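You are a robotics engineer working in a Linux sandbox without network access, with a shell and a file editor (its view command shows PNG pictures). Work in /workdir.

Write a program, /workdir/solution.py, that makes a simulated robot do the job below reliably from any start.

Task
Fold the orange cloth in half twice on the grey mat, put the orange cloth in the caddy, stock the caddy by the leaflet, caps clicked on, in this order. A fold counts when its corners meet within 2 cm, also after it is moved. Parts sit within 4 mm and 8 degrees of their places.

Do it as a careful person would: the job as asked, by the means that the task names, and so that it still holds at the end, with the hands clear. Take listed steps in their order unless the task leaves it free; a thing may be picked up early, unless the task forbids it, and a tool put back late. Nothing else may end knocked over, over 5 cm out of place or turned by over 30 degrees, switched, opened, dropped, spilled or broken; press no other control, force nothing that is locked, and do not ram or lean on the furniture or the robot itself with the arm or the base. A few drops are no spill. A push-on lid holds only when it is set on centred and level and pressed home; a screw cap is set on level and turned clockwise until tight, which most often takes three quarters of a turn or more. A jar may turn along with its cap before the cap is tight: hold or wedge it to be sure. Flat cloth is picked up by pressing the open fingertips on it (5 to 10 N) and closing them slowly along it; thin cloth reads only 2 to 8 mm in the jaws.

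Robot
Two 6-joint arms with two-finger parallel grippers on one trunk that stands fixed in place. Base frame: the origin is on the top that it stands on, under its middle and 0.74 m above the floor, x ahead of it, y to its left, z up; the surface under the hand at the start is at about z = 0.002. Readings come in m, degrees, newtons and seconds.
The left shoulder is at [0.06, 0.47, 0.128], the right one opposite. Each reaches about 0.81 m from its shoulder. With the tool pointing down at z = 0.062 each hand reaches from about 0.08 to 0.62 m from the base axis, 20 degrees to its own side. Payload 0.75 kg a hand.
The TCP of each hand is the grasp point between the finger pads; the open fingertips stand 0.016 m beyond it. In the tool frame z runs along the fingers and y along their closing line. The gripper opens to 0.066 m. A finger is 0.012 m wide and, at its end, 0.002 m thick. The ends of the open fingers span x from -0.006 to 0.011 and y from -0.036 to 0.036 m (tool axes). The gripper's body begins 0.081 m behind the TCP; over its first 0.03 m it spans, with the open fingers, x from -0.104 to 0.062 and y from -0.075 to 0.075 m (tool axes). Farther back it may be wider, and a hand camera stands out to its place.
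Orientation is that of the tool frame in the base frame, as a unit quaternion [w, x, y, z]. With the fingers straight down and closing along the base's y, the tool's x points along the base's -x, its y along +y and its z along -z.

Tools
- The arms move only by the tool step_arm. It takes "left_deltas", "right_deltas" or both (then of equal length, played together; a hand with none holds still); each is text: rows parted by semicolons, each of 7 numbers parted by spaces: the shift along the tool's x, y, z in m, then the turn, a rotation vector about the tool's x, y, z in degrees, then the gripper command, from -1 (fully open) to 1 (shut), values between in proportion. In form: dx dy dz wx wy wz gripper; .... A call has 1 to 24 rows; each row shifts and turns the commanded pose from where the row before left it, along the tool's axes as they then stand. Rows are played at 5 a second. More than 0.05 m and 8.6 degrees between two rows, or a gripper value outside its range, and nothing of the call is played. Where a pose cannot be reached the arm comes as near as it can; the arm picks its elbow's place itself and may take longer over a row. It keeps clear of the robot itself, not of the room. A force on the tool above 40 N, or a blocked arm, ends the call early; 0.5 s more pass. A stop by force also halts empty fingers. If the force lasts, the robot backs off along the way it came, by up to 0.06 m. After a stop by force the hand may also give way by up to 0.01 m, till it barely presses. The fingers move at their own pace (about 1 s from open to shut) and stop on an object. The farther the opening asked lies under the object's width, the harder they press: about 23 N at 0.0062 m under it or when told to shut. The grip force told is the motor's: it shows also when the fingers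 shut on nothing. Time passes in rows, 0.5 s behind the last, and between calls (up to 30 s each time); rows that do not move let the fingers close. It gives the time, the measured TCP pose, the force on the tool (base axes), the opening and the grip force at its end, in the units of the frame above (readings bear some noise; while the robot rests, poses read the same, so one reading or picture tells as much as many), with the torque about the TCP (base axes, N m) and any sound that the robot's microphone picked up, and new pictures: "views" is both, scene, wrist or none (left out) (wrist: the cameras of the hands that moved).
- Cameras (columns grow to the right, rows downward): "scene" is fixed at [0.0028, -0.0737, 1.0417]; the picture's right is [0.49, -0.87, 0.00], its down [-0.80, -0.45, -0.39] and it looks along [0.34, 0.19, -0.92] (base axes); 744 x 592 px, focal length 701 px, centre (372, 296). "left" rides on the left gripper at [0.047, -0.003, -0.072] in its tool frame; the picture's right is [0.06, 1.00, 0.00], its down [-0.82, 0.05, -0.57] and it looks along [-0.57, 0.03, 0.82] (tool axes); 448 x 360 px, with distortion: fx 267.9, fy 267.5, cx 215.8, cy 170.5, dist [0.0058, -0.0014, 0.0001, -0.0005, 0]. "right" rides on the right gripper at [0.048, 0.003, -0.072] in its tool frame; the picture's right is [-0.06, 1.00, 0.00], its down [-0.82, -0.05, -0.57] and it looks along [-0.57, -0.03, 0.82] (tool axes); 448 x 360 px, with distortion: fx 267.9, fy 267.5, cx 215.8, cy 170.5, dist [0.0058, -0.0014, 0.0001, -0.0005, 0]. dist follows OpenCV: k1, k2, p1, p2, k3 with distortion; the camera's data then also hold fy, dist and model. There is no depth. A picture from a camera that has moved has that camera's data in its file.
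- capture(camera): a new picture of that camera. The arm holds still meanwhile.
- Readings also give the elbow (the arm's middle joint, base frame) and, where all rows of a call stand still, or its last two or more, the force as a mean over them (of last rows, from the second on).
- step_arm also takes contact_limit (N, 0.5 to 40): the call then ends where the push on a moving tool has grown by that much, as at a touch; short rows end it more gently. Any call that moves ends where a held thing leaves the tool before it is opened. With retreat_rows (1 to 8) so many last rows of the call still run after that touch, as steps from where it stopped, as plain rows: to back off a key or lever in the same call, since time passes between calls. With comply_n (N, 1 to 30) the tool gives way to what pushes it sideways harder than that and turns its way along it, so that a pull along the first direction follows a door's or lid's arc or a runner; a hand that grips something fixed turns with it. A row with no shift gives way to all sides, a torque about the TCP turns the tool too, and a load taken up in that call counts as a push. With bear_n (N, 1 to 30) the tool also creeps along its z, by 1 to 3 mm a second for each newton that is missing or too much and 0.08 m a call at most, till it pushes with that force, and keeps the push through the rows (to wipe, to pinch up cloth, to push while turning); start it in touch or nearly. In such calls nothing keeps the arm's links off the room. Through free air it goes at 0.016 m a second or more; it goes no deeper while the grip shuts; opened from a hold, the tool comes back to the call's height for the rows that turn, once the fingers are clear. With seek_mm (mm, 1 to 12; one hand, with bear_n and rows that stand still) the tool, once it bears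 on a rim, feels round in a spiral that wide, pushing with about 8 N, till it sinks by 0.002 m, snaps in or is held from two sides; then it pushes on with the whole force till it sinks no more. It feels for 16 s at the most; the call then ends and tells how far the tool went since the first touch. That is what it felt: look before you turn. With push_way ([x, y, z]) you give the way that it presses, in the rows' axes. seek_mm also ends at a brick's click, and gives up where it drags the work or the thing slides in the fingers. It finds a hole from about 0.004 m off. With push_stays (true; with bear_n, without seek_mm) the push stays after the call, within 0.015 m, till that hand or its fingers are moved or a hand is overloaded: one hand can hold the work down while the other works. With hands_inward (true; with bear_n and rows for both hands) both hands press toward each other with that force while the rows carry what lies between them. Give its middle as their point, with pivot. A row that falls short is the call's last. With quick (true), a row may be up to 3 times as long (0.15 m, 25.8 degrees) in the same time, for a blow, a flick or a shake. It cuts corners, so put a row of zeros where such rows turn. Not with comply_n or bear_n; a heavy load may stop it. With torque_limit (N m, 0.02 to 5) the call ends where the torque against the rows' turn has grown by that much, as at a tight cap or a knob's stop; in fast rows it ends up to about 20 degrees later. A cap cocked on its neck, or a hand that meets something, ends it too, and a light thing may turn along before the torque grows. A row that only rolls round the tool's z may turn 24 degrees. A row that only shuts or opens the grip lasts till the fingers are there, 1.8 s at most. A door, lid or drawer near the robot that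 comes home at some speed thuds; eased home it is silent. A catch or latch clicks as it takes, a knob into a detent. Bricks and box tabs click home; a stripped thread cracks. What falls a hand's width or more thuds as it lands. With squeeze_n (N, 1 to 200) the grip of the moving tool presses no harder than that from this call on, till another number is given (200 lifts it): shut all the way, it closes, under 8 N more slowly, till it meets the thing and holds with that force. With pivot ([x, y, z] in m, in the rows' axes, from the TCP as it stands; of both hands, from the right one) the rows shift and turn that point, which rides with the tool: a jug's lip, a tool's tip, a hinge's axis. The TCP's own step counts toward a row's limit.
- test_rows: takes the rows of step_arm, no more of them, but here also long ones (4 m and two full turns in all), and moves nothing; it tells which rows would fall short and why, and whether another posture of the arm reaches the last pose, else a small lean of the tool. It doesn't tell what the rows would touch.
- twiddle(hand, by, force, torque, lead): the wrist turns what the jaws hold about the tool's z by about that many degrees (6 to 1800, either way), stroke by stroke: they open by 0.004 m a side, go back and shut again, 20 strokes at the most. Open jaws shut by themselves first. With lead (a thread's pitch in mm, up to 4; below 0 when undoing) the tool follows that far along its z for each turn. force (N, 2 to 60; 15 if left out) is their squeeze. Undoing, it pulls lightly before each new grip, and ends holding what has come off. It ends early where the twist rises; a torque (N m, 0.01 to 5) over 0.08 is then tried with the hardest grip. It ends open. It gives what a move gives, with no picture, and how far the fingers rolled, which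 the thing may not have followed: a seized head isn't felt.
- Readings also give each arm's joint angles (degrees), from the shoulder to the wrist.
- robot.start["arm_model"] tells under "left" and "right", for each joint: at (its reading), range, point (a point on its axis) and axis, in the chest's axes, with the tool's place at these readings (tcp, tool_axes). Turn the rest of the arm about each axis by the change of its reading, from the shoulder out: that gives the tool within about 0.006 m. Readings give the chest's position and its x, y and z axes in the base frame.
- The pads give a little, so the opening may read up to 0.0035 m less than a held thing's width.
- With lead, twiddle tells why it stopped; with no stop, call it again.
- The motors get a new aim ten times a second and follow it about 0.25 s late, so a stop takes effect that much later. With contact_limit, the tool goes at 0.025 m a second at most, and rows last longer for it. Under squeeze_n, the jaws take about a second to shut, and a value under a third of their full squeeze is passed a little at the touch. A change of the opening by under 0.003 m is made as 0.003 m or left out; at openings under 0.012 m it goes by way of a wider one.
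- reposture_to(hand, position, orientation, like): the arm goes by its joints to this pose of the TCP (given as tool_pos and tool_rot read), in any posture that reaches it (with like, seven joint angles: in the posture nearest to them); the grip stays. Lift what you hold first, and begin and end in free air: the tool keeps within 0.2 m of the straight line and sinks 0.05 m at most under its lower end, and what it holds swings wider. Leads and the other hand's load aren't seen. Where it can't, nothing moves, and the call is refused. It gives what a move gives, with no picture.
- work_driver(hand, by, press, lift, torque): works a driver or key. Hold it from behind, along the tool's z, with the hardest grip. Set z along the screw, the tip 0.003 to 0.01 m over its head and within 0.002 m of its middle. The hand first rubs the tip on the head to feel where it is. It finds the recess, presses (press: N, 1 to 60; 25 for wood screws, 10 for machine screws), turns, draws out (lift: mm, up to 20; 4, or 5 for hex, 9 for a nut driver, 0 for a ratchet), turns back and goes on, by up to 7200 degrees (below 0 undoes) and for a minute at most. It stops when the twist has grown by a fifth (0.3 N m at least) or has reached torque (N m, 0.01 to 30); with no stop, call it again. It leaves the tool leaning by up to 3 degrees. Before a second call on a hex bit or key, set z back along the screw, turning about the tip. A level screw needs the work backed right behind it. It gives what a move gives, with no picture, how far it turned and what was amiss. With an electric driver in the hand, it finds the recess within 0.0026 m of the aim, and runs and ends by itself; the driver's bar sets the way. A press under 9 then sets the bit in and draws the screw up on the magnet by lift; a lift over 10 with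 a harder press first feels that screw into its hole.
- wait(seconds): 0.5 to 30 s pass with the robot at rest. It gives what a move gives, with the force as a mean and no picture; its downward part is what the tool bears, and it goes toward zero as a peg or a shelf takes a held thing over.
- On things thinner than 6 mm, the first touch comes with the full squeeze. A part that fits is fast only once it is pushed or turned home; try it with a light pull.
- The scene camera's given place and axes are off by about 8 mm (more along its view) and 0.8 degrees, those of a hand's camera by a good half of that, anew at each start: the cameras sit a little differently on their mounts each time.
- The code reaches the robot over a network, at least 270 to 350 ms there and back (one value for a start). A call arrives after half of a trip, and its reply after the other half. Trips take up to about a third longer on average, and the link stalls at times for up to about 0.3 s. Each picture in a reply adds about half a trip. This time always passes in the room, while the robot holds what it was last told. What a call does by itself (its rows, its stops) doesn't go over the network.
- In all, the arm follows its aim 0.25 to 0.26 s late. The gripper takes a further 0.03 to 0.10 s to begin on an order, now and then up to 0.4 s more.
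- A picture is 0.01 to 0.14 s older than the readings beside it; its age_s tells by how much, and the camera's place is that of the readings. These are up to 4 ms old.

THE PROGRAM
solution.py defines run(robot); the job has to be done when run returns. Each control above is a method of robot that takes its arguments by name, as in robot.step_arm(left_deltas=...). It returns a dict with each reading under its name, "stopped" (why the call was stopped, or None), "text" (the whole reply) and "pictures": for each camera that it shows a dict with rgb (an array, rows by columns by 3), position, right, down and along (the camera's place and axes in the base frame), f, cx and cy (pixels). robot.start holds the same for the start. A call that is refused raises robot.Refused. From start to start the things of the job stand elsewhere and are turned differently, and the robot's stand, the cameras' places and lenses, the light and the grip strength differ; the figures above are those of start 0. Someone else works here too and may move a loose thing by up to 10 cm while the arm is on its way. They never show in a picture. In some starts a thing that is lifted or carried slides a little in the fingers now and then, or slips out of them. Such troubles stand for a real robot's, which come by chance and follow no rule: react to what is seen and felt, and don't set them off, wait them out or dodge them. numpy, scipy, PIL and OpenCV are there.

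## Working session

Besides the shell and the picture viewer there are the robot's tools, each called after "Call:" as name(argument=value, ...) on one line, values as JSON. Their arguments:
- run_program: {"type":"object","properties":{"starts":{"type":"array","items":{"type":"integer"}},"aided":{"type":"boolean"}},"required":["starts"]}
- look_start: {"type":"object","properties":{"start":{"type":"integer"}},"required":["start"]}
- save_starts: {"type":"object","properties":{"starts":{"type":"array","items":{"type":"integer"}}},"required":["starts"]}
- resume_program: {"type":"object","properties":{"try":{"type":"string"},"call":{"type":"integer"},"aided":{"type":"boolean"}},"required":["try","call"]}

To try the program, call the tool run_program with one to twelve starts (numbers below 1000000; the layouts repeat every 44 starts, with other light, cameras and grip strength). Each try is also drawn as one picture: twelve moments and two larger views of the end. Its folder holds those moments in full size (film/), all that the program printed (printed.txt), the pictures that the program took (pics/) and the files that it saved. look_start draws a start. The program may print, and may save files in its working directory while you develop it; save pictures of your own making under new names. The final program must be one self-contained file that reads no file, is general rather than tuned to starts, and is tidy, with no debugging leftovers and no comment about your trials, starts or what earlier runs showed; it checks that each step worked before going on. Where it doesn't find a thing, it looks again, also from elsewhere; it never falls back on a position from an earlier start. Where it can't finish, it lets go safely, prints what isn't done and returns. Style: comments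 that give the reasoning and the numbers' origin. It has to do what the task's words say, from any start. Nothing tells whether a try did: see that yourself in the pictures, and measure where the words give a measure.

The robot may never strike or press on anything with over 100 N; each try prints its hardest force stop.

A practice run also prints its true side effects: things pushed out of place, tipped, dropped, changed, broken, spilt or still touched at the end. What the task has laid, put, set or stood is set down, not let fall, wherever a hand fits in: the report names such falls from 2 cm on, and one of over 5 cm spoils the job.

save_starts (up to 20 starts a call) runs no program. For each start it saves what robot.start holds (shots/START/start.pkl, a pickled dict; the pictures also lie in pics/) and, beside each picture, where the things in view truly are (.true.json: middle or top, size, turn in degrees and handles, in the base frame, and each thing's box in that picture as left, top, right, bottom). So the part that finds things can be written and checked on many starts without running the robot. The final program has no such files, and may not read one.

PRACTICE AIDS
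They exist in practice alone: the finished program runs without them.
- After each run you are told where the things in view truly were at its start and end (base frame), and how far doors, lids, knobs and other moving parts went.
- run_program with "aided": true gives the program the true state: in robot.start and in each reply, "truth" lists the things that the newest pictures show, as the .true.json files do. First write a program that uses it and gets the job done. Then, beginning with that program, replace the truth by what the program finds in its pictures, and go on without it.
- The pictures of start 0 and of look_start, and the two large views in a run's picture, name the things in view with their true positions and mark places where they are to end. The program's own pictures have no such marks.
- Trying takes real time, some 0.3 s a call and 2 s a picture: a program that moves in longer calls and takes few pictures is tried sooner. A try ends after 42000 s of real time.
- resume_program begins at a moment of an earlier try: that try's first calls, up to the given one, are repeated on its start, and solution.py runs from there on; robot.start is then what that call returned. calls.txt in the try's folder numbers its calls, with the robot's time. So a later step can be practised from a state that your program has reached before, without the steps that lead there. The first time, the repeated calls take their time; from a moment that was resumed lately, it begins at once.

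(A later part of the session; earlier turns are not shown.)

```bash
cd /workdir; wc -l src/*.py; cat src/g_fold.py
```

```text
   173 src/a_kin.py
   487 src/b_view.py
   229 src/c_arm.py
   194 src/d_room.py
   269 src/e_find.py
   179 src/f_sheet.py
   221 src/g_cloth.py
   473 src/g_fold.py
   462 src/h_stock.py
    27 src/i_run.py
  2714 total
# ---------------------------------------------------------------------------------------------
# Spreading and folding
# ---------------------------------------------------------------------------------------------

def spread(arms, room, sheet, handled):
    """Hang the cloth by two neighbouring corners and lay it out, so that it trails as it lay.

    Gives the way that it was laid, 1 for ahead and -1 for back, or 0 if no such corners are in reach.
    handled: where the last tries pinched it or left its held corners; others are tried first.
    """
    options = []
    for doubt, ends in sheet.hems():
        for (left, right), way in zip(itertools.permutations(ends), (-1, 1)):
            turn = abs(wrap(heading(left[0] - right[0]) - 90))
            again = [sum(norm(corner - p) < 0.03 for p in handled) for corner, _, _ in ends]
            if turn < 100:
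                options.append((doubt + turn / 10 + 30 * sum(again) + 150 * min(again), way, {"left": left, "right": right}))
    for doubt, way, corners in sorted((option for option in options if option[0] < 330), key=lambda option: option[0])[:6]:
        # The hem is held a little taut, and laid 0.02 beyond its place, which the tug takes back.
        ends = {side: work_place(room.world) + [way * (SIDE / 2 + 0.02), sign * (SIDE / 2 - 0.007), 0]
                for side, sign in zip(SHOULDER, (1, -1))}
        choices = {side: corner_choices(at_height(p, CLOTH_Z), along, across) for side, (p, along, across) in corners.items()}
        turns = {side: wrap(along - corners[side][1]) for side, along in zip(SHOULDER, (-90, 90))}
        plan = plan_laying(room, choices, PINCH, ends, turns, 90 - 90 * way, glide(SIDE - 0.03, 0.04))
        if plan:
            dbg_pair(doubt, corners, way)  #DBG
            if take(arms, sheet, plan[0], PINCH):
                lay(arms, plan, 0.034)
                handled[:] = ends.values()
            else:
                handled += [corner for corner, _, _ in corners.values()]
            return way
    return 0


def toss(arms, room, sheet, count):
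    """Hang the cloth by one point and draw it out over the mat, which turns other corners up.

    Each time another point and another way are tried first. The left hand, which alone reaches into
    the caddy, gets only half as far across the mat.
    """
    points = [sheet.rim[k] + toward(inward) * 0.03 for _, k, inward in sheet.peaks()[:4]] + [sheet.middle]
    for (side, share), way, p in itertools.product((("right", 1), ("left", 0.5)), np.roll([-60, 70, -90, 40], -count),
                                                   np.roll(points, -count, 0)):
        choices = [(0, at_height(p, CLOTH_Z), (yaw, lean, 0)) for yaw in range(-180, 180, 20) for lean in LEANS]
        end = work_place(room.world) + toward(way) * (SIDE * share - 0.15)
        stops = [(back * share, z) for back, z in glide(SIDE, 0)]
        plan = plan_laying(room, {side: choices}, PINCH, {side: end}, {side: 0}, way, stops)
        if plan:
            dbg("## toss", side)  #DBG
            travel(arms, PARKED)
            if take(arms, sheet, plan[0], PINCH):
                lay(arms, plan, 0.034)
            return
    raise Trouble("the cloth lies out of reach")


def tug(arms, room, sheet, way):
    """Draw the cloth by two corners ahead (way 1) or back (-1); that unrolls the hem which trails.

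    Shut fingertips do it by friction, as a pinch would roll another hem. They also go apart till
    the hem between them is taut. Says whether the corners are in reach.
    """
    frame = sheet.taut().frame(0)
    outward = {"left": 90 - 45 * way, "right": 45 * way - 90}
    corners = {side: sheet.nearest(frame[k] + toward(outward[side]) * 0.02)
               for side, k in zip(SHOULDER, (0, 3) if way > 0 else (1, 2))}
    across = corners["left"] - corners["right"]
    # Friction bends the soft arms toward each other, by 0.016 on the way out and 0.002 on the way back.
    apart = unit(across) * (np.clip(SIDE + 0.005 - norm(across), 0, 0.03) + (0.016 if way > 0 else 0.002)) / 2
    stance = best_stance(room, {side: [(0, at_height(p - toward(outward[side]) * 0.016, CLOTH_Z), (yaw, lean, 0))
                                       for yaw in range(0, 360, 20) for lean in LEANS]
                                for side, p in corners.items()}, 0, (0, 0.05))
    dbg_plan([stance])  #DBG
    if stance and come_down(arms, sheet, stance, 0):
        # The stroke takes them 0.02 past the work place, which keeps them short of the parts.
        ahead = work_place(room.world)[0] - np.mean([p[0] for p in corners.values()])
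        stroke = np.clip(SIDE / 2 + 0.02 + way * ahead, 0.025, 0.065)
        tracks = arms.track({side: [shifted(arms, side, toward(0) * way * stroke + apart * sign)]
                             for side, sign in zip(SHOULDER, (1, -1))}, 0.008)
        arms.play({side: [(arms.joints(side), 0)] * 4 + track + track[-1:] for side, track in tracks.items()}, bear_n=4)
        rise(arms, stance)
    return bool(stance)


def untuck(arms, room, sheet):
    """Roll out a small corner that stays tucked under: it sticks to the mat when the cloth on it is rubbed inward.

    Gives the way that it was rubbed, as spread() does, so that the next tug takes the wave out.
    """
    frame, gaps = sheet.taut().frame(0), sheet.taut().shape(0)[1]
    corner = frame[gaps.argmax()]
    inward = unit(frame.mean(0) - corner)
    tip = at_height(corner + inward * (gaps.max() + 0.007), CLOTH_Z)
    stance = best_stance(room, {"right": [(0, tip, (yaw, lean, 0)) for yaw in range(0, 360, 20) for lean in LEANS]}, 0, (0, 0.05))
    dbg("## untuck", round(gaps.max() * 1e3), bool(stance))  #DBG
    if stance and come_down(arms, sheet, stance, 0):
        for force in (5, 8):
            rub(arms, "right", stance["right"], 0, force, inward * 0.025)
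    return np.sign(inward[0])


def strip_places(world):
    """Frames where the strip may be laid, the best first.

    Both hands have to reach its far end, so it lies as far left as it may: on the mat, and with
    room for a hand's open finger between its crease and the caddy.
    """
    mat = world.pose("mat")[0]
    edge = mat[1] + MAT_HALF[0] - 0.006
    for way, less in sorted(itertools.product((84, 78, 90, 72, 96), np.arange(0, 0.06, 0.008)),
                            key=lambda option: abs(option[0] - 83) + 400 * option[1]):
        length, width = toward(way - 90) * SIDE, toward(way) * (SIDE / 2 + 0.005)
        frame = np.array([width, 0 * width, length, length + width])
        ahead = mat[0] - MAT_HALF[1] + 0.016 - frame[:, 0].min()
        left = min(edge - frame[:, 1].max(), min(0.015, caddy_side(world) - 0.068) - frame[3, 1])
        yield frame + [ahead, left - less, MAT_TOP]


def fold_first(arms, room, sheet):
    """Both ends of the crease to be are pinched, so that the cloth hangs doubled, and it is laid down so."""
    frame = sheet.taut().frame(0)
    # The near half comes to lie on top, and would come out 0.006 too long if pinched at the middle.
    points = {side: (frame[near] + frame[far]) / 2 + unit(frame[near] - frame[far]) * less
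              for side, near, far, less in (("left", 1, 0, 0.0065), ("right", 2, 3, 0.0035))}
    choices = {}
    for side, other in itertools.permutations(points):
        inward = heading(points[other] - points[side])
        edge = sheet.edge(points[side] + toward(inward) * 0.05, inward + 180)
        choices[side] = edge_choices(at_height(edge, CLOTH_Z), inward)
    line = choices["left"][0][1] - choices["right"][0][1]
    for strip in strip_places(room.world):
        along, across = strip_axes(strip)
        if not all(plan_second(room, strip + [0.004, off, 0]) for off in (0.006, -0.006)):
            continue
        turn = wrap(heading(along) - heading(line))
        middle = (strip[0] + strip[3]) / 2 - across * 0.015     # the crease falls beyond the fingers
        ends = {side: middle + sign * along * norm(line) / 2 for side, sign in zip(SHOULDER, (1, -1))}
        plan = plan_laying(room, choices, PINCH, ends, dict.fromkeys(SHOULDER, turn), heading(across), glide(SIDE / 2, 0.05))
        if plan:
            dbg("## way", round(heading(across)), (strip[[0, 3], :2] * 1e3).round().astype(int).tolist())  #DBG
            if take(arms, sheet, plan[0], PINCH, at_hems=True):
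                lay(arms, plan)
                even_up(arms, room)
            return
    raise Trouble("there is no room to fold the cloth")


# The hands stop short of the near end by as much cloth as lies in and round their fingers.
SHORT = {"left": 0.048, "right": 0.034}
WALL_INSET = 0.009      # the wall's foot lies inside the diagonal by about the radius of its bend
CLAMP = 0.06            # jaws wide enough to come down on both sides of a wall that sags
CLAMP_Z = 0.016         # low enough to catch the lower layer, and clear of the two that stay on the mat


def strip_axes(frame):
    """Along the strip toward the robot, and across it from the hems to the crease."""
    near_crease, near_hems, far_hems, far_crease = frame
    return unit(near_hems - far_hems + near_crease - far_crease), unit(near_crease - near_hems + far_crease - far_hems)


def inner_finger(place):
    """Where the left hand's nip holds the upper layer."""
    tip, (yaw, _, _) = place
    return tip + toward(yaw - 90) * NIP / 2


def plan_page(room, frame, nipped):
    """Routes on which the hands turn the strip's far half over like a page, or None.

    The right one banks, so that what it holds is nearly turned over, and the left one tilts away
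    from it as the parts leave room. The stops follow an arc whose radius is half the strip's length.
    """
    def usable(side, pose):
        return reachable(side, *pose) and room.clearance(pose, 0.04) > 0.012

    def beside(other, back, z, ahead):
        tip = at_height(frame[0] - across * 0.012 - along * (back + (inner_finger(nipped) - frame[3]) @ along - 0.01), z)
        ahead += max(0, nipped[1][1] - 30)    # righted by more, the hand would curl the flap's end back
        tilts = sorted(itertools.product(range(0, 41, 8), range(2, 45, 8)), key=lambda t: t[0] + abs(t[1] - 35))
        poses = (tip_pose(tip, (heading(-along), ahead - less, -tilt)) for less, tilt in tilts)
        return next((pose for pose in poses if usable("left", pose) and hands_gap({"left": pose, "right": other}) > 0.012), None)

    along, across = strip_axes(frame)
    for bank, lean in ((40, 0), (36, 5), (30, 10)):
        right = [tip_pose(at_height(frame[1] + across * 0.013 - along * back, z), (heading(across), lean + more, -bank * share))
                 for back, z, more, share in ((0.21, 0.06, 28, -0.25), (0.16, 0.088, 24, 0), (0.115, 0.085, 18, 0.35),
                                              (0.07, 0.055, 6, 0.85), (SHORT["right"] + 0.005, 0.03, 0, 1),
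                                              (SHORT["right"], 0.016, 0, 1))]
        if all(usable("right", pose) for pose in right):
            left = [beside(other, *stop) for other, stop in zip(right, (
                (0.185, 0.074, 15), (0.15, 0.083, 8), (0.11, 0.08, 0), (0.07, 0.054, -4),
                (SHORT["left"] + 0.005, 0.031, -5), (SHORT["left"], 0.02, -5)))]
            if all(left):
                return {"left": left, "right": right}
    return None


def clamp_angles(frame):
    """The right hand's angles at the wall, or None. Each degree off the diagonal gains it 0.002 of reach."""
    diagonal = unit(sum(strip_axes(frame)))
    options = ((heading(diagonal) - off, 35, 10) for off in (0, 3, 6, 9, 12))
    return next((angles for angles in options
                 if reachable("right", *tip_pose(frame[2] + diagonal * 0.03, angles), margin=3)), None)


def plan_second(room, frame):
    """The left hand's stance at the far end of the crease, and the routes of plan_page(); or None."""
    along, across = strip_axes(frame)
    # The crease is a loop about 0.01 high, which the views from the hems' side show 0.004 too far out.
    choices = [(2 * off + 1000 * inset + 2 * abs(bank - 15), frame[3] + along * inset - across * 0.004, (heading(-along) - off, lean, -bank))
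               for inset in (0.014, 0.022) for off in (0, 10, 20, 30) for lean in range(0, 46, 5) for bank in (0, 5, 10, 15)]
    stance = best_stance(room, {"left": choices}, NIP, (0, 0.05))
    page = stance and clamp_angles(frame) and plan_page(room, frame, stance["left"])
    dbg_second(stance, page)  #DBG
    return page and (stance, page)


def wall_route(frame, stance, turned):
    """The left hand's arc about the diagonal from the far hems' corner, till the cloth stands upright."""
    along, across = strip_axes(frame)
    diagonal, outward = unit(along + across), unit(across - along)
    tip = inner_finger(stance) + along * 0.005
    foot = frame[2] + diagonal * ((tip - frame[2]) @ diagonal) - outward * WALL_INSET
    radius = (tip - foot) @ outward - 0.008     # the cloth bends round rather than sharply
    route = [tip_pose(at_height(tip, 0.018), stance[1])]
    for angle, (_, R) in zip(np.radians(np.linspace(25, 89, 5)), between("left", route[0], turned, np.linspace(0.2, 1, 5))):
        route.append((foot + radius * (outward * np.cos(angle) + UP * np.sin(angle)) - R @ TIP, R))
    return route


def clamp_wall(arms, frame):
    """Lower the right hand's jaws round the wall near its foot, and shut them. Says whether they hold two layers.

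    They bank, so that the outer finger gets under a lower layer that has hardly risen, and the
    inner one stays off what lies on the mat, which it would drag along.
    """
    along, across = strip_axes(frame)
    diagonal, foot = unit(along + across), frame[2] + unit(along - across) * WALL_INSET
    for inset in (0.03, 0.038):     # farther along the diagonal, the wall is higher
        outside, stance = ({"right": (foot + diagonal * way, clamp_angles(frame))} for way in (0.006, inset))
        arms.jaws["right"] = CLAMP
        arms.move("right", drawn_in("right", raised(outside, 0.07)["right"], 28), rest=1)
        arms.move("right", raised(stance, CLAMP_Z + 0.014)["right"], step=0.01, rest=1)
        arms.settle(raised(stance, CLAMP_Z + 0.008), 0.002, 2)
        arms.move("right", raised(stance, CLAMP_Z)["right"], rest=1)
        dbg_snap(arms, "down"); dbg_rel(arms, "down")  #DBG
        shut_shifting(arms, "right", unit(along - across) * 0.007)
        dbg("pinch", arms.opening("left"), arms.opening("right")); dbg_rel(arms, "shut")  #DBG
        if arms.opening("right") > 0.00215:
            return True
        arms.set_jaws({"right": CLAMP}, rows=2)
    rise(arms, ["right"], 0.15)
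    return False


def fold_second(arms, room, sheet):
    """A pinch takes only the layer on top. So the left hand lifts the far end by the crease, till it
    stands like a wall along a diagonal; there the right hand can take both layers by their faces."""
    frame = sheet.frame(FOLD_WAY) + UP * MAT_TOP
    along, across = strip_axes(frame)
    dbg_rel(arms, "start", heading(across))  #DBG
    plan = plan_second(room, frame)
    if not plan:
        raise Trouble("the strip lies out of reach")
    stance, page = plan
    dbg_plan([stance])  #DBG
    arms.jaws["right"] = CLAMP
    travel(arms, {"right": aloft("right", tip_pose(frame[2], (heading(along + across), 35, 0)))})
    if not come_down(arms, sheet, stance, NIP, 0.007):
        return
    dbg_more(arms, "astride", "left")  #DBG
    if not nip(arms, "left", toward(stance["left"][1][0] - 90)):
        return let_go(arms, stance)
    dbg_more(arms, "nipped", "left")  #DBG
    wall = wall_route(frame, stance["left"], page["left"][0])
    arms.move("left", wall[0], rest=1)
    arms.move("left", *wall[1:], step=0.01, rest=1)
    dbg_more(arms, "wall", "left")  #DBG
    if not (holds_cloth(arms, "left") and clamp_wall(arms, frame)):
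        arms.move("left", *wall[-2::-1], step=0.01)
        return let_go(arms, stance)
    arms.move_all({side: route[:-1] for side, route in page.items()}, step=0.012, rest=1)
    arms.move_all({side: route[-1:] for side, route in page.items()}, step=0.006, rest=1)
    dbg_rel(arms, "low"); dbg_snap(arms, "low"); dbg("pinch", [arms.opening(s) for s in SHOULDER], arms.tip("right")[2].round(4))  #DBG

    dbg_more(arms, "low", "left")  #DBG
    # Half-open jaws would drag the flap along. They open wide, with the lower finger staying where it is.
    arms.set_jaws({"left": NIP, "right": 0.012})
    track = arms.track({"right": [shifted(arms, "right", unit(UP - along) * 0.013)]}, 0.0045)["right"]
    arms.play({"right": [(joints, opening) for (joints, _), opening in zip(track + track[-1:], np.linspace(0.012, 0.04, len(track) + 1))]})
    dbg_more(arms, "o40", "left")  #DBG
    routes = {"left": [shifted(arms, "left", UP * z) for z in (0.02, 0.05, 0.12)],
              "right": [shifted(arms, "right", along * way + UP * z) for way, z in ((0.03, 0), (0.035, 0.03), (0.02, 0.06))]}
    arms.move_all(routes, step=0.01)
    dbg_rel(arms, "laid")  #DBG
    square_up(arms, room, sheet.edge(frame[1] + across * 0.02 - along * 0.03, heading(along)) - across * 0.02, along, across)


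def end_edges(view, corner, along, across):
    """How far the outline and the top layer lie back from the strip's near corner, beside the hems.

    Seen aslant from that end, a layer's edge is a step from the shade under it to its lit top. The
    top layer's is the farthest, and lies about 0.012 high; the outline lies 0.005 high.
    """
    inward, back = np.arange(-0.02, 0.04, 0.001), np.arange(-0.022, 0.045, 0.0005)
    pixels = view.pixels(at_height(corner, 0.012) + inward[:, None, None] * across - back[:, None] * along)
    cloth = ndimage.binary_fill_holes(sample(view.orange(), pixels, 0, False) > 0)
    rows = np.argmax(cloth[:, back > 0.02].mean(1) > 0.9) + np.arange(5, 20)
    if rows[-1] >= len(inward):
        raise Trouble("the second fold has no corner")
    light, cloth, pixels = ndimage.gaussian_filter(sample(view.light, pixels), (1, 0.5))[rows], cloth[rows], pixels[rows]
    steps = (light[:, 3:] - light[:, :-3] > 0.18) & cloth[:, 3:]
    outline = np.median((corner - view.on_plane(pixels[np.arange(len(rows)), cloth.argmax(1)], 0.005)) @ along)
    return outline, max(outline, np.median(np.where(steps, back[:-3], -np.inf).max(1)))


def square_up(arms, room, corner, along, across):
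    """Pat the flap's corner down, and draw the flap on till its two layers lie evenly about those under it.

    Letting go scatters it by 0.006, and cloth can only be pulled; that is why it was laid short.
    """
    travel(arms, {"left": PARKED["left"]})
    rub(arms, "right", (corner + unit(across - along) * 0.018, (heading(across - along), 0, 0)), 0.016, 5)
    dbg_rel(arms, "patted")  #DBG
    poses = (looking_at(corner + (across - along) * 0.009, heading(-along) + turn, 10, 0.045) for turn in (0, 15, 30, 45))
    pose = next((pose for pose in poses if reachable("right", *pose) and room.clearance(pose, FULL_OPENING) > 0.012), None)
    if not pose:
        raise Trouble("the second fold cannot be seen")
    for strokes_left in range(4, -1, -1):
        arms.jaws["right"] = FULL_OPENING
        outline, top = end_edges(*arms.look({"right": pose}), corner, along, across)
        lack = (outline + top) / 2 - 0.003
        dbg("pinch edges %.1f %.1f" % (outline * 1e3, top * 1e3)); dbg_snap(arms, "edges")  #DBG
        if lack < 0.001 or not strokes_left:
            break
        # The soft arm's first 0.003 go into taking up the friction.
        place = corner + across * 0.026 - along * (top + 0.022), (heading(across) - 45, 0, 0)
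        rub(arms, "right", place, 0, 2, along * (1.3 * lack + 0.003))
        dbg_rel(arms, "stroked")  #DBG
    if top - outline > 0.019:
        raise Trouble("the corners of the second fold do not meet")


FURROWS = 700       # a smooth packet shows up to 500 square mm of dark lines, a tangled one 800 and more


def flaws(sheet, way, length, width):
    """How far the sides are off a rectangle's, and how far its corners lie off the outline."""
    sides, gaps = sheet.shape(way)
    return sides - [length, width, length, width], gaps


def is_flat(sheet, slack=0.005, nick=0.0):
    # The bridged outline reads 0.005 large, and its corners lie up to 0.006 beyond the cloth's.
    sides, gaps = flaws(sheet.taut(), 0, SIDE + 0.005, SIDE + 0.005)
    return sheet.area > 0.99 - 2 * slack and max(*np.abs(sides), *gaps - nick) < 0.009 + slack


def is_strip(sheet):
    sides, gaps = flaws(sheet, FOLD_WAY, SIDE / 2 + 0.003, SIDE)
    # A wave in the hidden layer draws its end in; smooth strips taper by 0.011 at most.
    return (0.48 < sheet.area < 0.57 and np.abs(sides - [0, 0.004, 0, 0.004]).max() < 0.018 and gaps.max() < 0.017
            and abs(sides[0] - sides[2]) < 0.015)


def is_packet(sheet):
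    sides, gaps = flaws(sheet, FOLD_WAY, SIDE / 2, SIDE / 2)
    # A tangled flap draws the second crease in, and layers that lie askew leave a notch at the free corner.
    return (0.252 < sheet.area < 0.3 and np.abs(sides).max() < 0.022 and gaps.max() < 0.014 and gaps[1] < 0.011
            and sheet.furrows() < FURROWS)


def flatten(arms, room, count):
    """Spread and tug the cloth till it lies flat and square. Gives it as it then lies."""
    way, areas, handled, nicked = 0, [], [], itertools.cycle((False, True))
    for rounds in range(30):
        sheet = look_at_cloth(arms)
        dbg_look(arms, sheet, 0)  #DBG
        # Each spreading adds creases, so the demands ease as the rounds go by.
        if is_flat(sheet, min(0.0004 * rounds, 0.005)):
            return sheet
        # Tugs go to and fro, the first against the way it was laid, as long as two of them gain anything.
        areas.append(sheet.area)
        if way and sheet.area > 0.86 and (len(areas) < 4 or len(areas) < 6 and areas[-1] > areas[-3] + 0.015):
            way = -way
            if tug(arms, room, sheet, way):
                continue
        # A cut corner mostly comes out with one more spreading.
        stubborn = is_flat(sheet, nick=0.008) and next(nicked)
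        way, areas = untuck(arms, room, sheet) if stubborn else spread(arms, room, sheet, handled), []
        if not way:
            toss(arms, room, sheet, next(count))
    raise Trouble("the cloth could not be spread")


def is_stowed(sheet, world):
    """Whether it lies within the tray's walls, still smooth and about a quarter of the cloth in size."""
    beyond = np.abs(world.own("caddy", sheet.rim) - TRAY_MIDDLE)[:, :2] - TRAY_HALF
    dbg("beyond", beyond.max(0))  #DBG
    return beyond.max() < 0.02 and 0.19 < sheet.area < 0.31 and sheet.furrows() < FURROWS


DRAW_Z = 0.06       # the corner is drawn this high: over the tray's wall, with the rest still trailing


def stow(arms, room, sheet):
    """Draw the packet over the tray's wall by the corner where both creases meet.

    Hung up it would curl into a cone, in which the layers part; trailing low they keep together.
    It meets the wall corner first, so that its sides ride up, and swings in line inside the tray.
    """
    _, free, _, closed = sheet.frame(FOLD_WAY)
    trail, tray = heading(closed - free), room.world.point("caddy", TRAY_MIDDLE)
    inward = 90 + wrap(heading(room.world.pose("caddy")[1][:, 0]), 90)
    # The inner finger stands on four layers. Banked, the outer one still reaches the mat and takes them all.
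    # Turned off the diagonal, it takes a poorer hold but needs less room beside the caddy.
    choices = [(5 * abs(off), at_height(closed - toward(trail) * 0.018, MAT_TOP), (trail + off + 90 * flip, lean, 9 * flip))
               for flip in (1, -1) for off in (0, -9, -18, -27, -36) for lean in LEANS]
    stops = [at_height(closed - toward(trail) * 0.03, DRAW_Z)]
    # The path crosses the tray 8 degrees past its diagonal, as the packet lags, and ends in its far corner.
    stops += [at_height(tray + rot_z(inward - 37) @ [ahead, left, 0], z) for ahead, left, z in (
        (-0.13, 0, DRAW_Z), (-0.06, 0.003, DRAW_Z), (0, 0.006, 0.055), (0.045, 0.009, 0.04), (0.08, 0.011, 0.016))]
    for stance in good_stances(room, {"left": choices}, WIDE_NIP, (0, 0.05)):
        plan, lag = [stance], trail
        for before, tip in zip([stops[0], *stops], stops):
            # The wrist follows the packet, which swings in like a trailer on a bar of 0.12.
            step = at_height(tip - before, 0)
            lag += wrap(heading(step) - lag) * (1 - np.exp(-norm(step) / 0.12))
            plan.append(plan[-1] and carried(room, plan[-1], {"left": tip}, {"left": stance["left"][1][0] + lag - trail}))
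        dbg_plan(plan)  #DBG
        if plan[-1]:
            break
    else:
        raise Trouble("there is no way to draw the cloth into the caddy")
    travel(arms, {"right": PARKED["right"]})
    if come_down(arms, sheet, stance, WIDE_NIP, 0.009):
        yaw, _, bank = stance["left"][1]
        if nip(arms, "left", toward(yaw + 90 * np.sign(bank)), 5):
            dbg("pinch", arms.opening("left"))  #DBG
            for place in plan[1:]:
                arms.move("left", tip_pose(*place["left"]), step=0.01)
                dbg_trail(arms)  #DBG
        let_go(arms, stance)


def carry_out(arms, room, sheet, step, ready, done):
    """Take a step, again if it left the cloth as it was. Gives the cloth as it then lies."""
    for _ in range(3):
        step(arms, room, sheet)
        sheet = look_at_cloth(arms, step is stow)
        dbg_look(arms, sheet, [fold_first, fold_second, stow].index(step) + 1)  #DBG
        if done(sheet):
            return sheet
        if not ready(sheet):
            break
    raise Trouble("the cloth does not lie as it should")


def fold_and_stow(arms, room):
    """Each step starts from what a look finds; after a poor one the cloth is spread out again."""
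    count = itertools.count()
    for tries_left in range(4, -1, -1):
        sheet = flatten(arms, room, count)
        try:
            sheet = carry_out(arms, room, sheet, fold_first, is_flat, is_strip)
            sheet = carry_out(arms, room, sheet, fold_second, is_strip, is_packet)
            return carry_out(arms, room, sheet, stow, is_packet, lambda stowed: is_stowed(stowed, room.world))
        except Trouble as reason:
            dbg("## STOP", reason)  #DBG
            if not tries_left:
                raise
            toss(arms, room, look_at_cloth(arms), next(count))
```

```bash
cd /workdir; cat src/g_cloth.py
```

```text
# ---------------------------------------------------------------------------------------------
# Handling the cloth
# ---------------------------------------------------------------------------------------------

PINCH = 0.032       # a narrower pinch raises too low a pleat to hold
NIP = 0.026         # wide enough to straddle a crease
WIDE_NIP = 0.05     # and the corner of a packet
FOLD_WAY = 84       # about the heading that the first crease faces; both hands then reach both of its ends
# Shut fingers read less than 0.0005 when empty, 0.0012 on one layer and 0.002 or more on two.
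ONE_LAYER, TWO_LAYERS = 0.001, 0.0018
LEANS = range(-30, 46, 5)
BANKS = (0, -15, 15, -30, 30, -45, 45)


def raised(stance, z):
    """Poses with the lowest corner of the fingertips, which are 0.01 wide, at this height."""
    return {side: tip_pose(at_height(tip, z + 0.005 * abs(np.sin(np.radians(angles[1])))), angles)
            for side, (tip, angles) in stance.items()}


def one_step(poses):
    return {side: [pose] for side, pose in poses.items()}


def shifted(arms, side, shift):
    p, R = arms.pose(side)
    return p + shift, R


def rise(arms, sides, height=0.05):
    return arms.move_all({side: [shifted(arms, side, UP * 0.02), shifted(arms, side, UP * height)]
                          for side in sides}, step=0.012)


def downward(arms, side, force=5):
    """The options with which a call presses straight down; 5 N take hold of cloth."""
    return {"bear_n": force, "push_way": (-arms.pose(side)[1][2]).round(4).tolist()}


def lower(arms, stance, top):
    """Bring the fingertips to just over the cloth; the arms are too stiff to go further unfelt."""
    arms.move_all(one_step(raised(stance, top + 0.012)), step=0.01, rest=1)
    arms.settle(raised(stance, top + 0.008), 0.0015)
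    arms.move_all(one_step(raised(stance, top + 0.004)), rest=1)


def come_down(arms, sheet, stance, opening, top=CLOTH_Z, at_hems=False):
    """Lower the hands after a close look. Gives the stance as that mends it, or None if they are not over the cloth.

    Only hands at a flat hem are mended: the camera looks aslant, and so misplaces what is raised.
    """
    arms.jaws.update(dict.fromkeys(stance, opening))
    travel(arms, raised(stance, top + 0.05), look=True)
    mended = {}
    for side, (tip, angles) in stance.items():
        view = arms.view(side)
        shift = sheet.shift_in(view, tip) if at_hems else 0
        if shift is None or norm((arms.tip(side) - tip)[:2]) > 0.03 or not sheet.still_in(view, tip):
            dbg("## GONE")  #DBG
            return None
        mended[side] = tip + shift, angles
    lower(arms, mended, top)
    return mended


def rub(arms, side, place, opening, force, shift=None):
    """Press the fingertips on the cloth, draw them along if there is a shift, and lift them off."""
    arms.jaws[side] = opening
    arms.move(side, raised({side: place}, 0.045)[side])
    lower(arms, {side: place}, 0.008)
    arms.play({side: [(arms.joints(side), opening)] * 7}, **downward(arms, side, force))
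    if shift is not None:
        track = arms.track({side: [shifted(arms, side, shift)]}, 0.003)[side]
        arms.play({side: track + track[-1:] * 2}, **downward(arms, side, force))
    rise(arms, [side])


def holds_cloth(arms, side):
    return arms.opening(side) > ONE_LAYER


def pinch(arms, side, place, inward, top, least):
    """Press and shut the lowered fingers. If they read less than least, the edge has slid out and they try further in."""
    (tip, angles), opening = place, arms.jaws[side]
    for attempt in range(3):
        if attempt:
            arms.jaws[side] = opening
            rise(arms, [side], 0.025)
            lower(arms, {side: (tip + toward(inward) * 0.003 * attempt, angles)}, top)
        arms.play({side: [(arms.joints(side), opening)] * 5}, squeeze_n=200, **downward(arms, side))
        # Under a limit to their squeeze the jaws shut within the one row.
        arms.play({side: [(arms.joints(side), 0)]}, squeeze_n=20, **downward(arms, side))
        dbg("pinch", side, arms.opening(side))  #DBG
        if arms.opening(side) > least:
            break


def shut_shifting(arms, side, shift, **options):
    """Shut the jaws while the hand shifts. It starts a row ahead, as the arm follows later than the jaws."""
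    rows = int((arms.jaws[side] + 0.002) / 0.0072) + 1
    track = arms.track({side: [shifted(arms, side, shift)]}, norm(shift) / rows)[side]
    openings = np.linspace(arms.jaws[side], 0.013, len(track))
    arms.play({side: [(joints, opening) for (joints, _), opening in zip(track, openings)]}, squeeze_n=200, **options)
    arms.play({side: [(arms.joints(side), 0)]}, squeeze_n=20, **options)


def nip(arms, side, inward, force=3):
    """Take a crease that the lowered fingers straddle. Says whether they hold it.

    The hand goes inward as the jaws close, so the finger on the cloth stays put and drags no layer
    over another.
    """
    arms.play({side: [(arms.joints(side), arms.jaws[side])] * 5}, squeeze_n=200, **downward(arms, side, force))
    shut_shifting(arms, side, inward * (arms.jaws[side] / 2 + 0.001), **downward(arms, side, force))
    return holds_cloth(arms, side)


def lift(arms, stance):
    """Lift the pinched cloth a little. Says whether all hands hold it; if not, all let go."""
    if all(holds_cloth(arms, side) for side in stance):
        arms.move_all(one_step(raised(stance, 0.04)), step=0.008, tied=True)
        if all(holds_cloth(arms, side) for side in stance):
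            return True
    dbg("## MISS", [arms.opening(side) for side in stance])  #DBG
    arms.move_all(one_step(raised(stance, 0.014)), step=0.008, tied=True)
    let_go(arms, stance)
    return False


def take(arms, sheet, stance, opening, top=CLOTH_Z, at_hems=False):
    """Come down, pinch and lift. Says whether all hands hold the cloth."""
    stance = come_down(arms, sheet, stance, opening, top, at_hems)
    if not stance:
        return False
    for side, place in stance.items():
        # For a fold it takes a whole pleat; on half of one the cloth hangs askew.
        pinch(arms, side, place, heading(sheet.middle - place[0]), top, TWO_LAYERS if at_hems else ONE_LAYER)
    return lift(arms, stance)


def let_go(arms, sides, opening=0.026):
    arms.set_jaws(dict.fromkeys(sides, opening), rows=2)
    rise(arms, sides)


def swung(before, after):
    """Routes from stance to stance. Two hands go round their middle, which keeps the cloth taut."""
    steps = np.linspace(0, 1, 7)
    routes = {side: between(side, tip_pose(*before[side]), tip_pose(*after[side]), steps) for side in after}
    if len(routes) == 2:
        tips = [np.array([p + R @ TIP for p, R in routes[side]]) for side in SHOULDER]
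        lines = tips[0] - tips[1]
        slack = (np.linspace(norm(lines[0]), norm(lines[-1]), len(steps)) - norm(lines))[:, None] * unit(lines)
        for side, sign in zip(SHOULDER, (1, -1)):
            routes[side] = [(p + sign * gap / 2, R) for (p, R), gap in zip(routes[side], slack)]
    return {side: route[1:] for side, route in routes.items()}


def lay(arms, plan, opening=0.026):
    """Follow a plan of plan_laying() and let go. If one hand loses the cloth, the other lays it down."""
    paces = [(0.015, 2), (0.015, 4)] + [(0.012, 0)] * (len(plan) - 4) + [(0.006, 1)]   # the rests calm its swing
    for k, (step, rest) in enumerate(paces, 1):
        routes = swung(plan[1], plan[2]) if k == 2 else {side: [tip_pose(*place)] for side, place in plan[k].items()}
        if not (arms.move_all(routes, step=step, rest=rest, tied=True)
                or arms.move_all({side: route[-1:] for side, route in routes.items()}, step=step, rest=rest, tied=True)):
            dbg("## STOP", arms.reply["stopped"])  #DBG
            break
        dbg_leg(arms, k)  #DBG
    dbg("laid with", [arms.opening(side) for side in plan[0]], [arms.reply[side + "_contact_force"] for side in plan[0]])  #DBG
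    let_go(arms, plan[0], opening)


def corner_choices(corner, along, across):
    """Pinches at a corner with the pleat along one edge, so that it sends no wave into the cloth."""
    tip = corner + toward(along) * 0.009 + toward(across) * (PINCH / 2 + 0.004)
    return [(2 * abs(off), tip, (along + flip + off, lean, 0))
            for flip in (0, 180) for off in range(-48, 49, 8) for lean in LEANS]


def edge_choices(edge, inward):
    """Pinches whose pleat runs inward from an edge."""
    return [(3 * abs(off), edge + toward(inward) * 0.01, (inward + flip + off, lean, 0))
            for flip in (0, 180) for off in (0, -6, 6, -12, 12) for lean in LEANS]


def carried(room, before, tips, yaws):
    """The next stance: at these places, at about these yaws and tilted as need be.

    No wrist may pass the end of its range: it would roll back the long way and wring the cloth.
    """
    choices = {}
    for side, (_, (yaw, *tilt)) in before.items():
        roll = wrist_roll(side, before[side]) - (yaws[side] - yaw)
        places = [(2 * abs(off) + np.hypot(lean - tilt[0], bank - tilt[1]), tips[side], (yaws[side] + off, lean, bank))
                  for off in (0, -12, 12, -24, 24) for lean in LEANS for bank in {tilt[1], *BANKS}]
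        choices[side] = [choice for choice in places if abs(wrist_roll(side, choice[1:]) - roll) < 130]
    return best_stance(room, choices, 0)


def glide(length, drag):
    """Stops (way still to go, height) that brush a hanging cloth's hem on the mat and lay it down.

    The hands go further than they sink, by drag, which sweeps the hem back and pulls it straight.
    """
    return [(length + drag, length + 0.02), (length - 0.025, length - 0.03), (0.012, 0.03), (0, 0.014)]


def plan_laying(room, choices, opening, ends, turns, way, stops):
    """Stances that pinch the cloth, lift it straight up, turn it and go along way to the ends, or None."""
    for stance in good_stances(room, choices, opening, (0, 0.05)):
        yaws = {side: angles[0] for side, (_, angles) in stance.items()}
        legs = [({side: at_height(tip, stops[0][1]) for side, (tip, _) in stance.items()}, yaws)]
        legs += [({side: at_height(end - toward(way) * back, z) for side, end in ends.items()},
                  {side: yaws[side] + turns[side] for side in stance}) for back, z in stops]
        plan = [stance]
        for tips, turned in legs:
            plan.append(plan[-1] and carried(room, plan[-1], tips, turned))
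        dbg_plan(plan)  #DBG
        if plan[-1]:
            return plan
    return None
```

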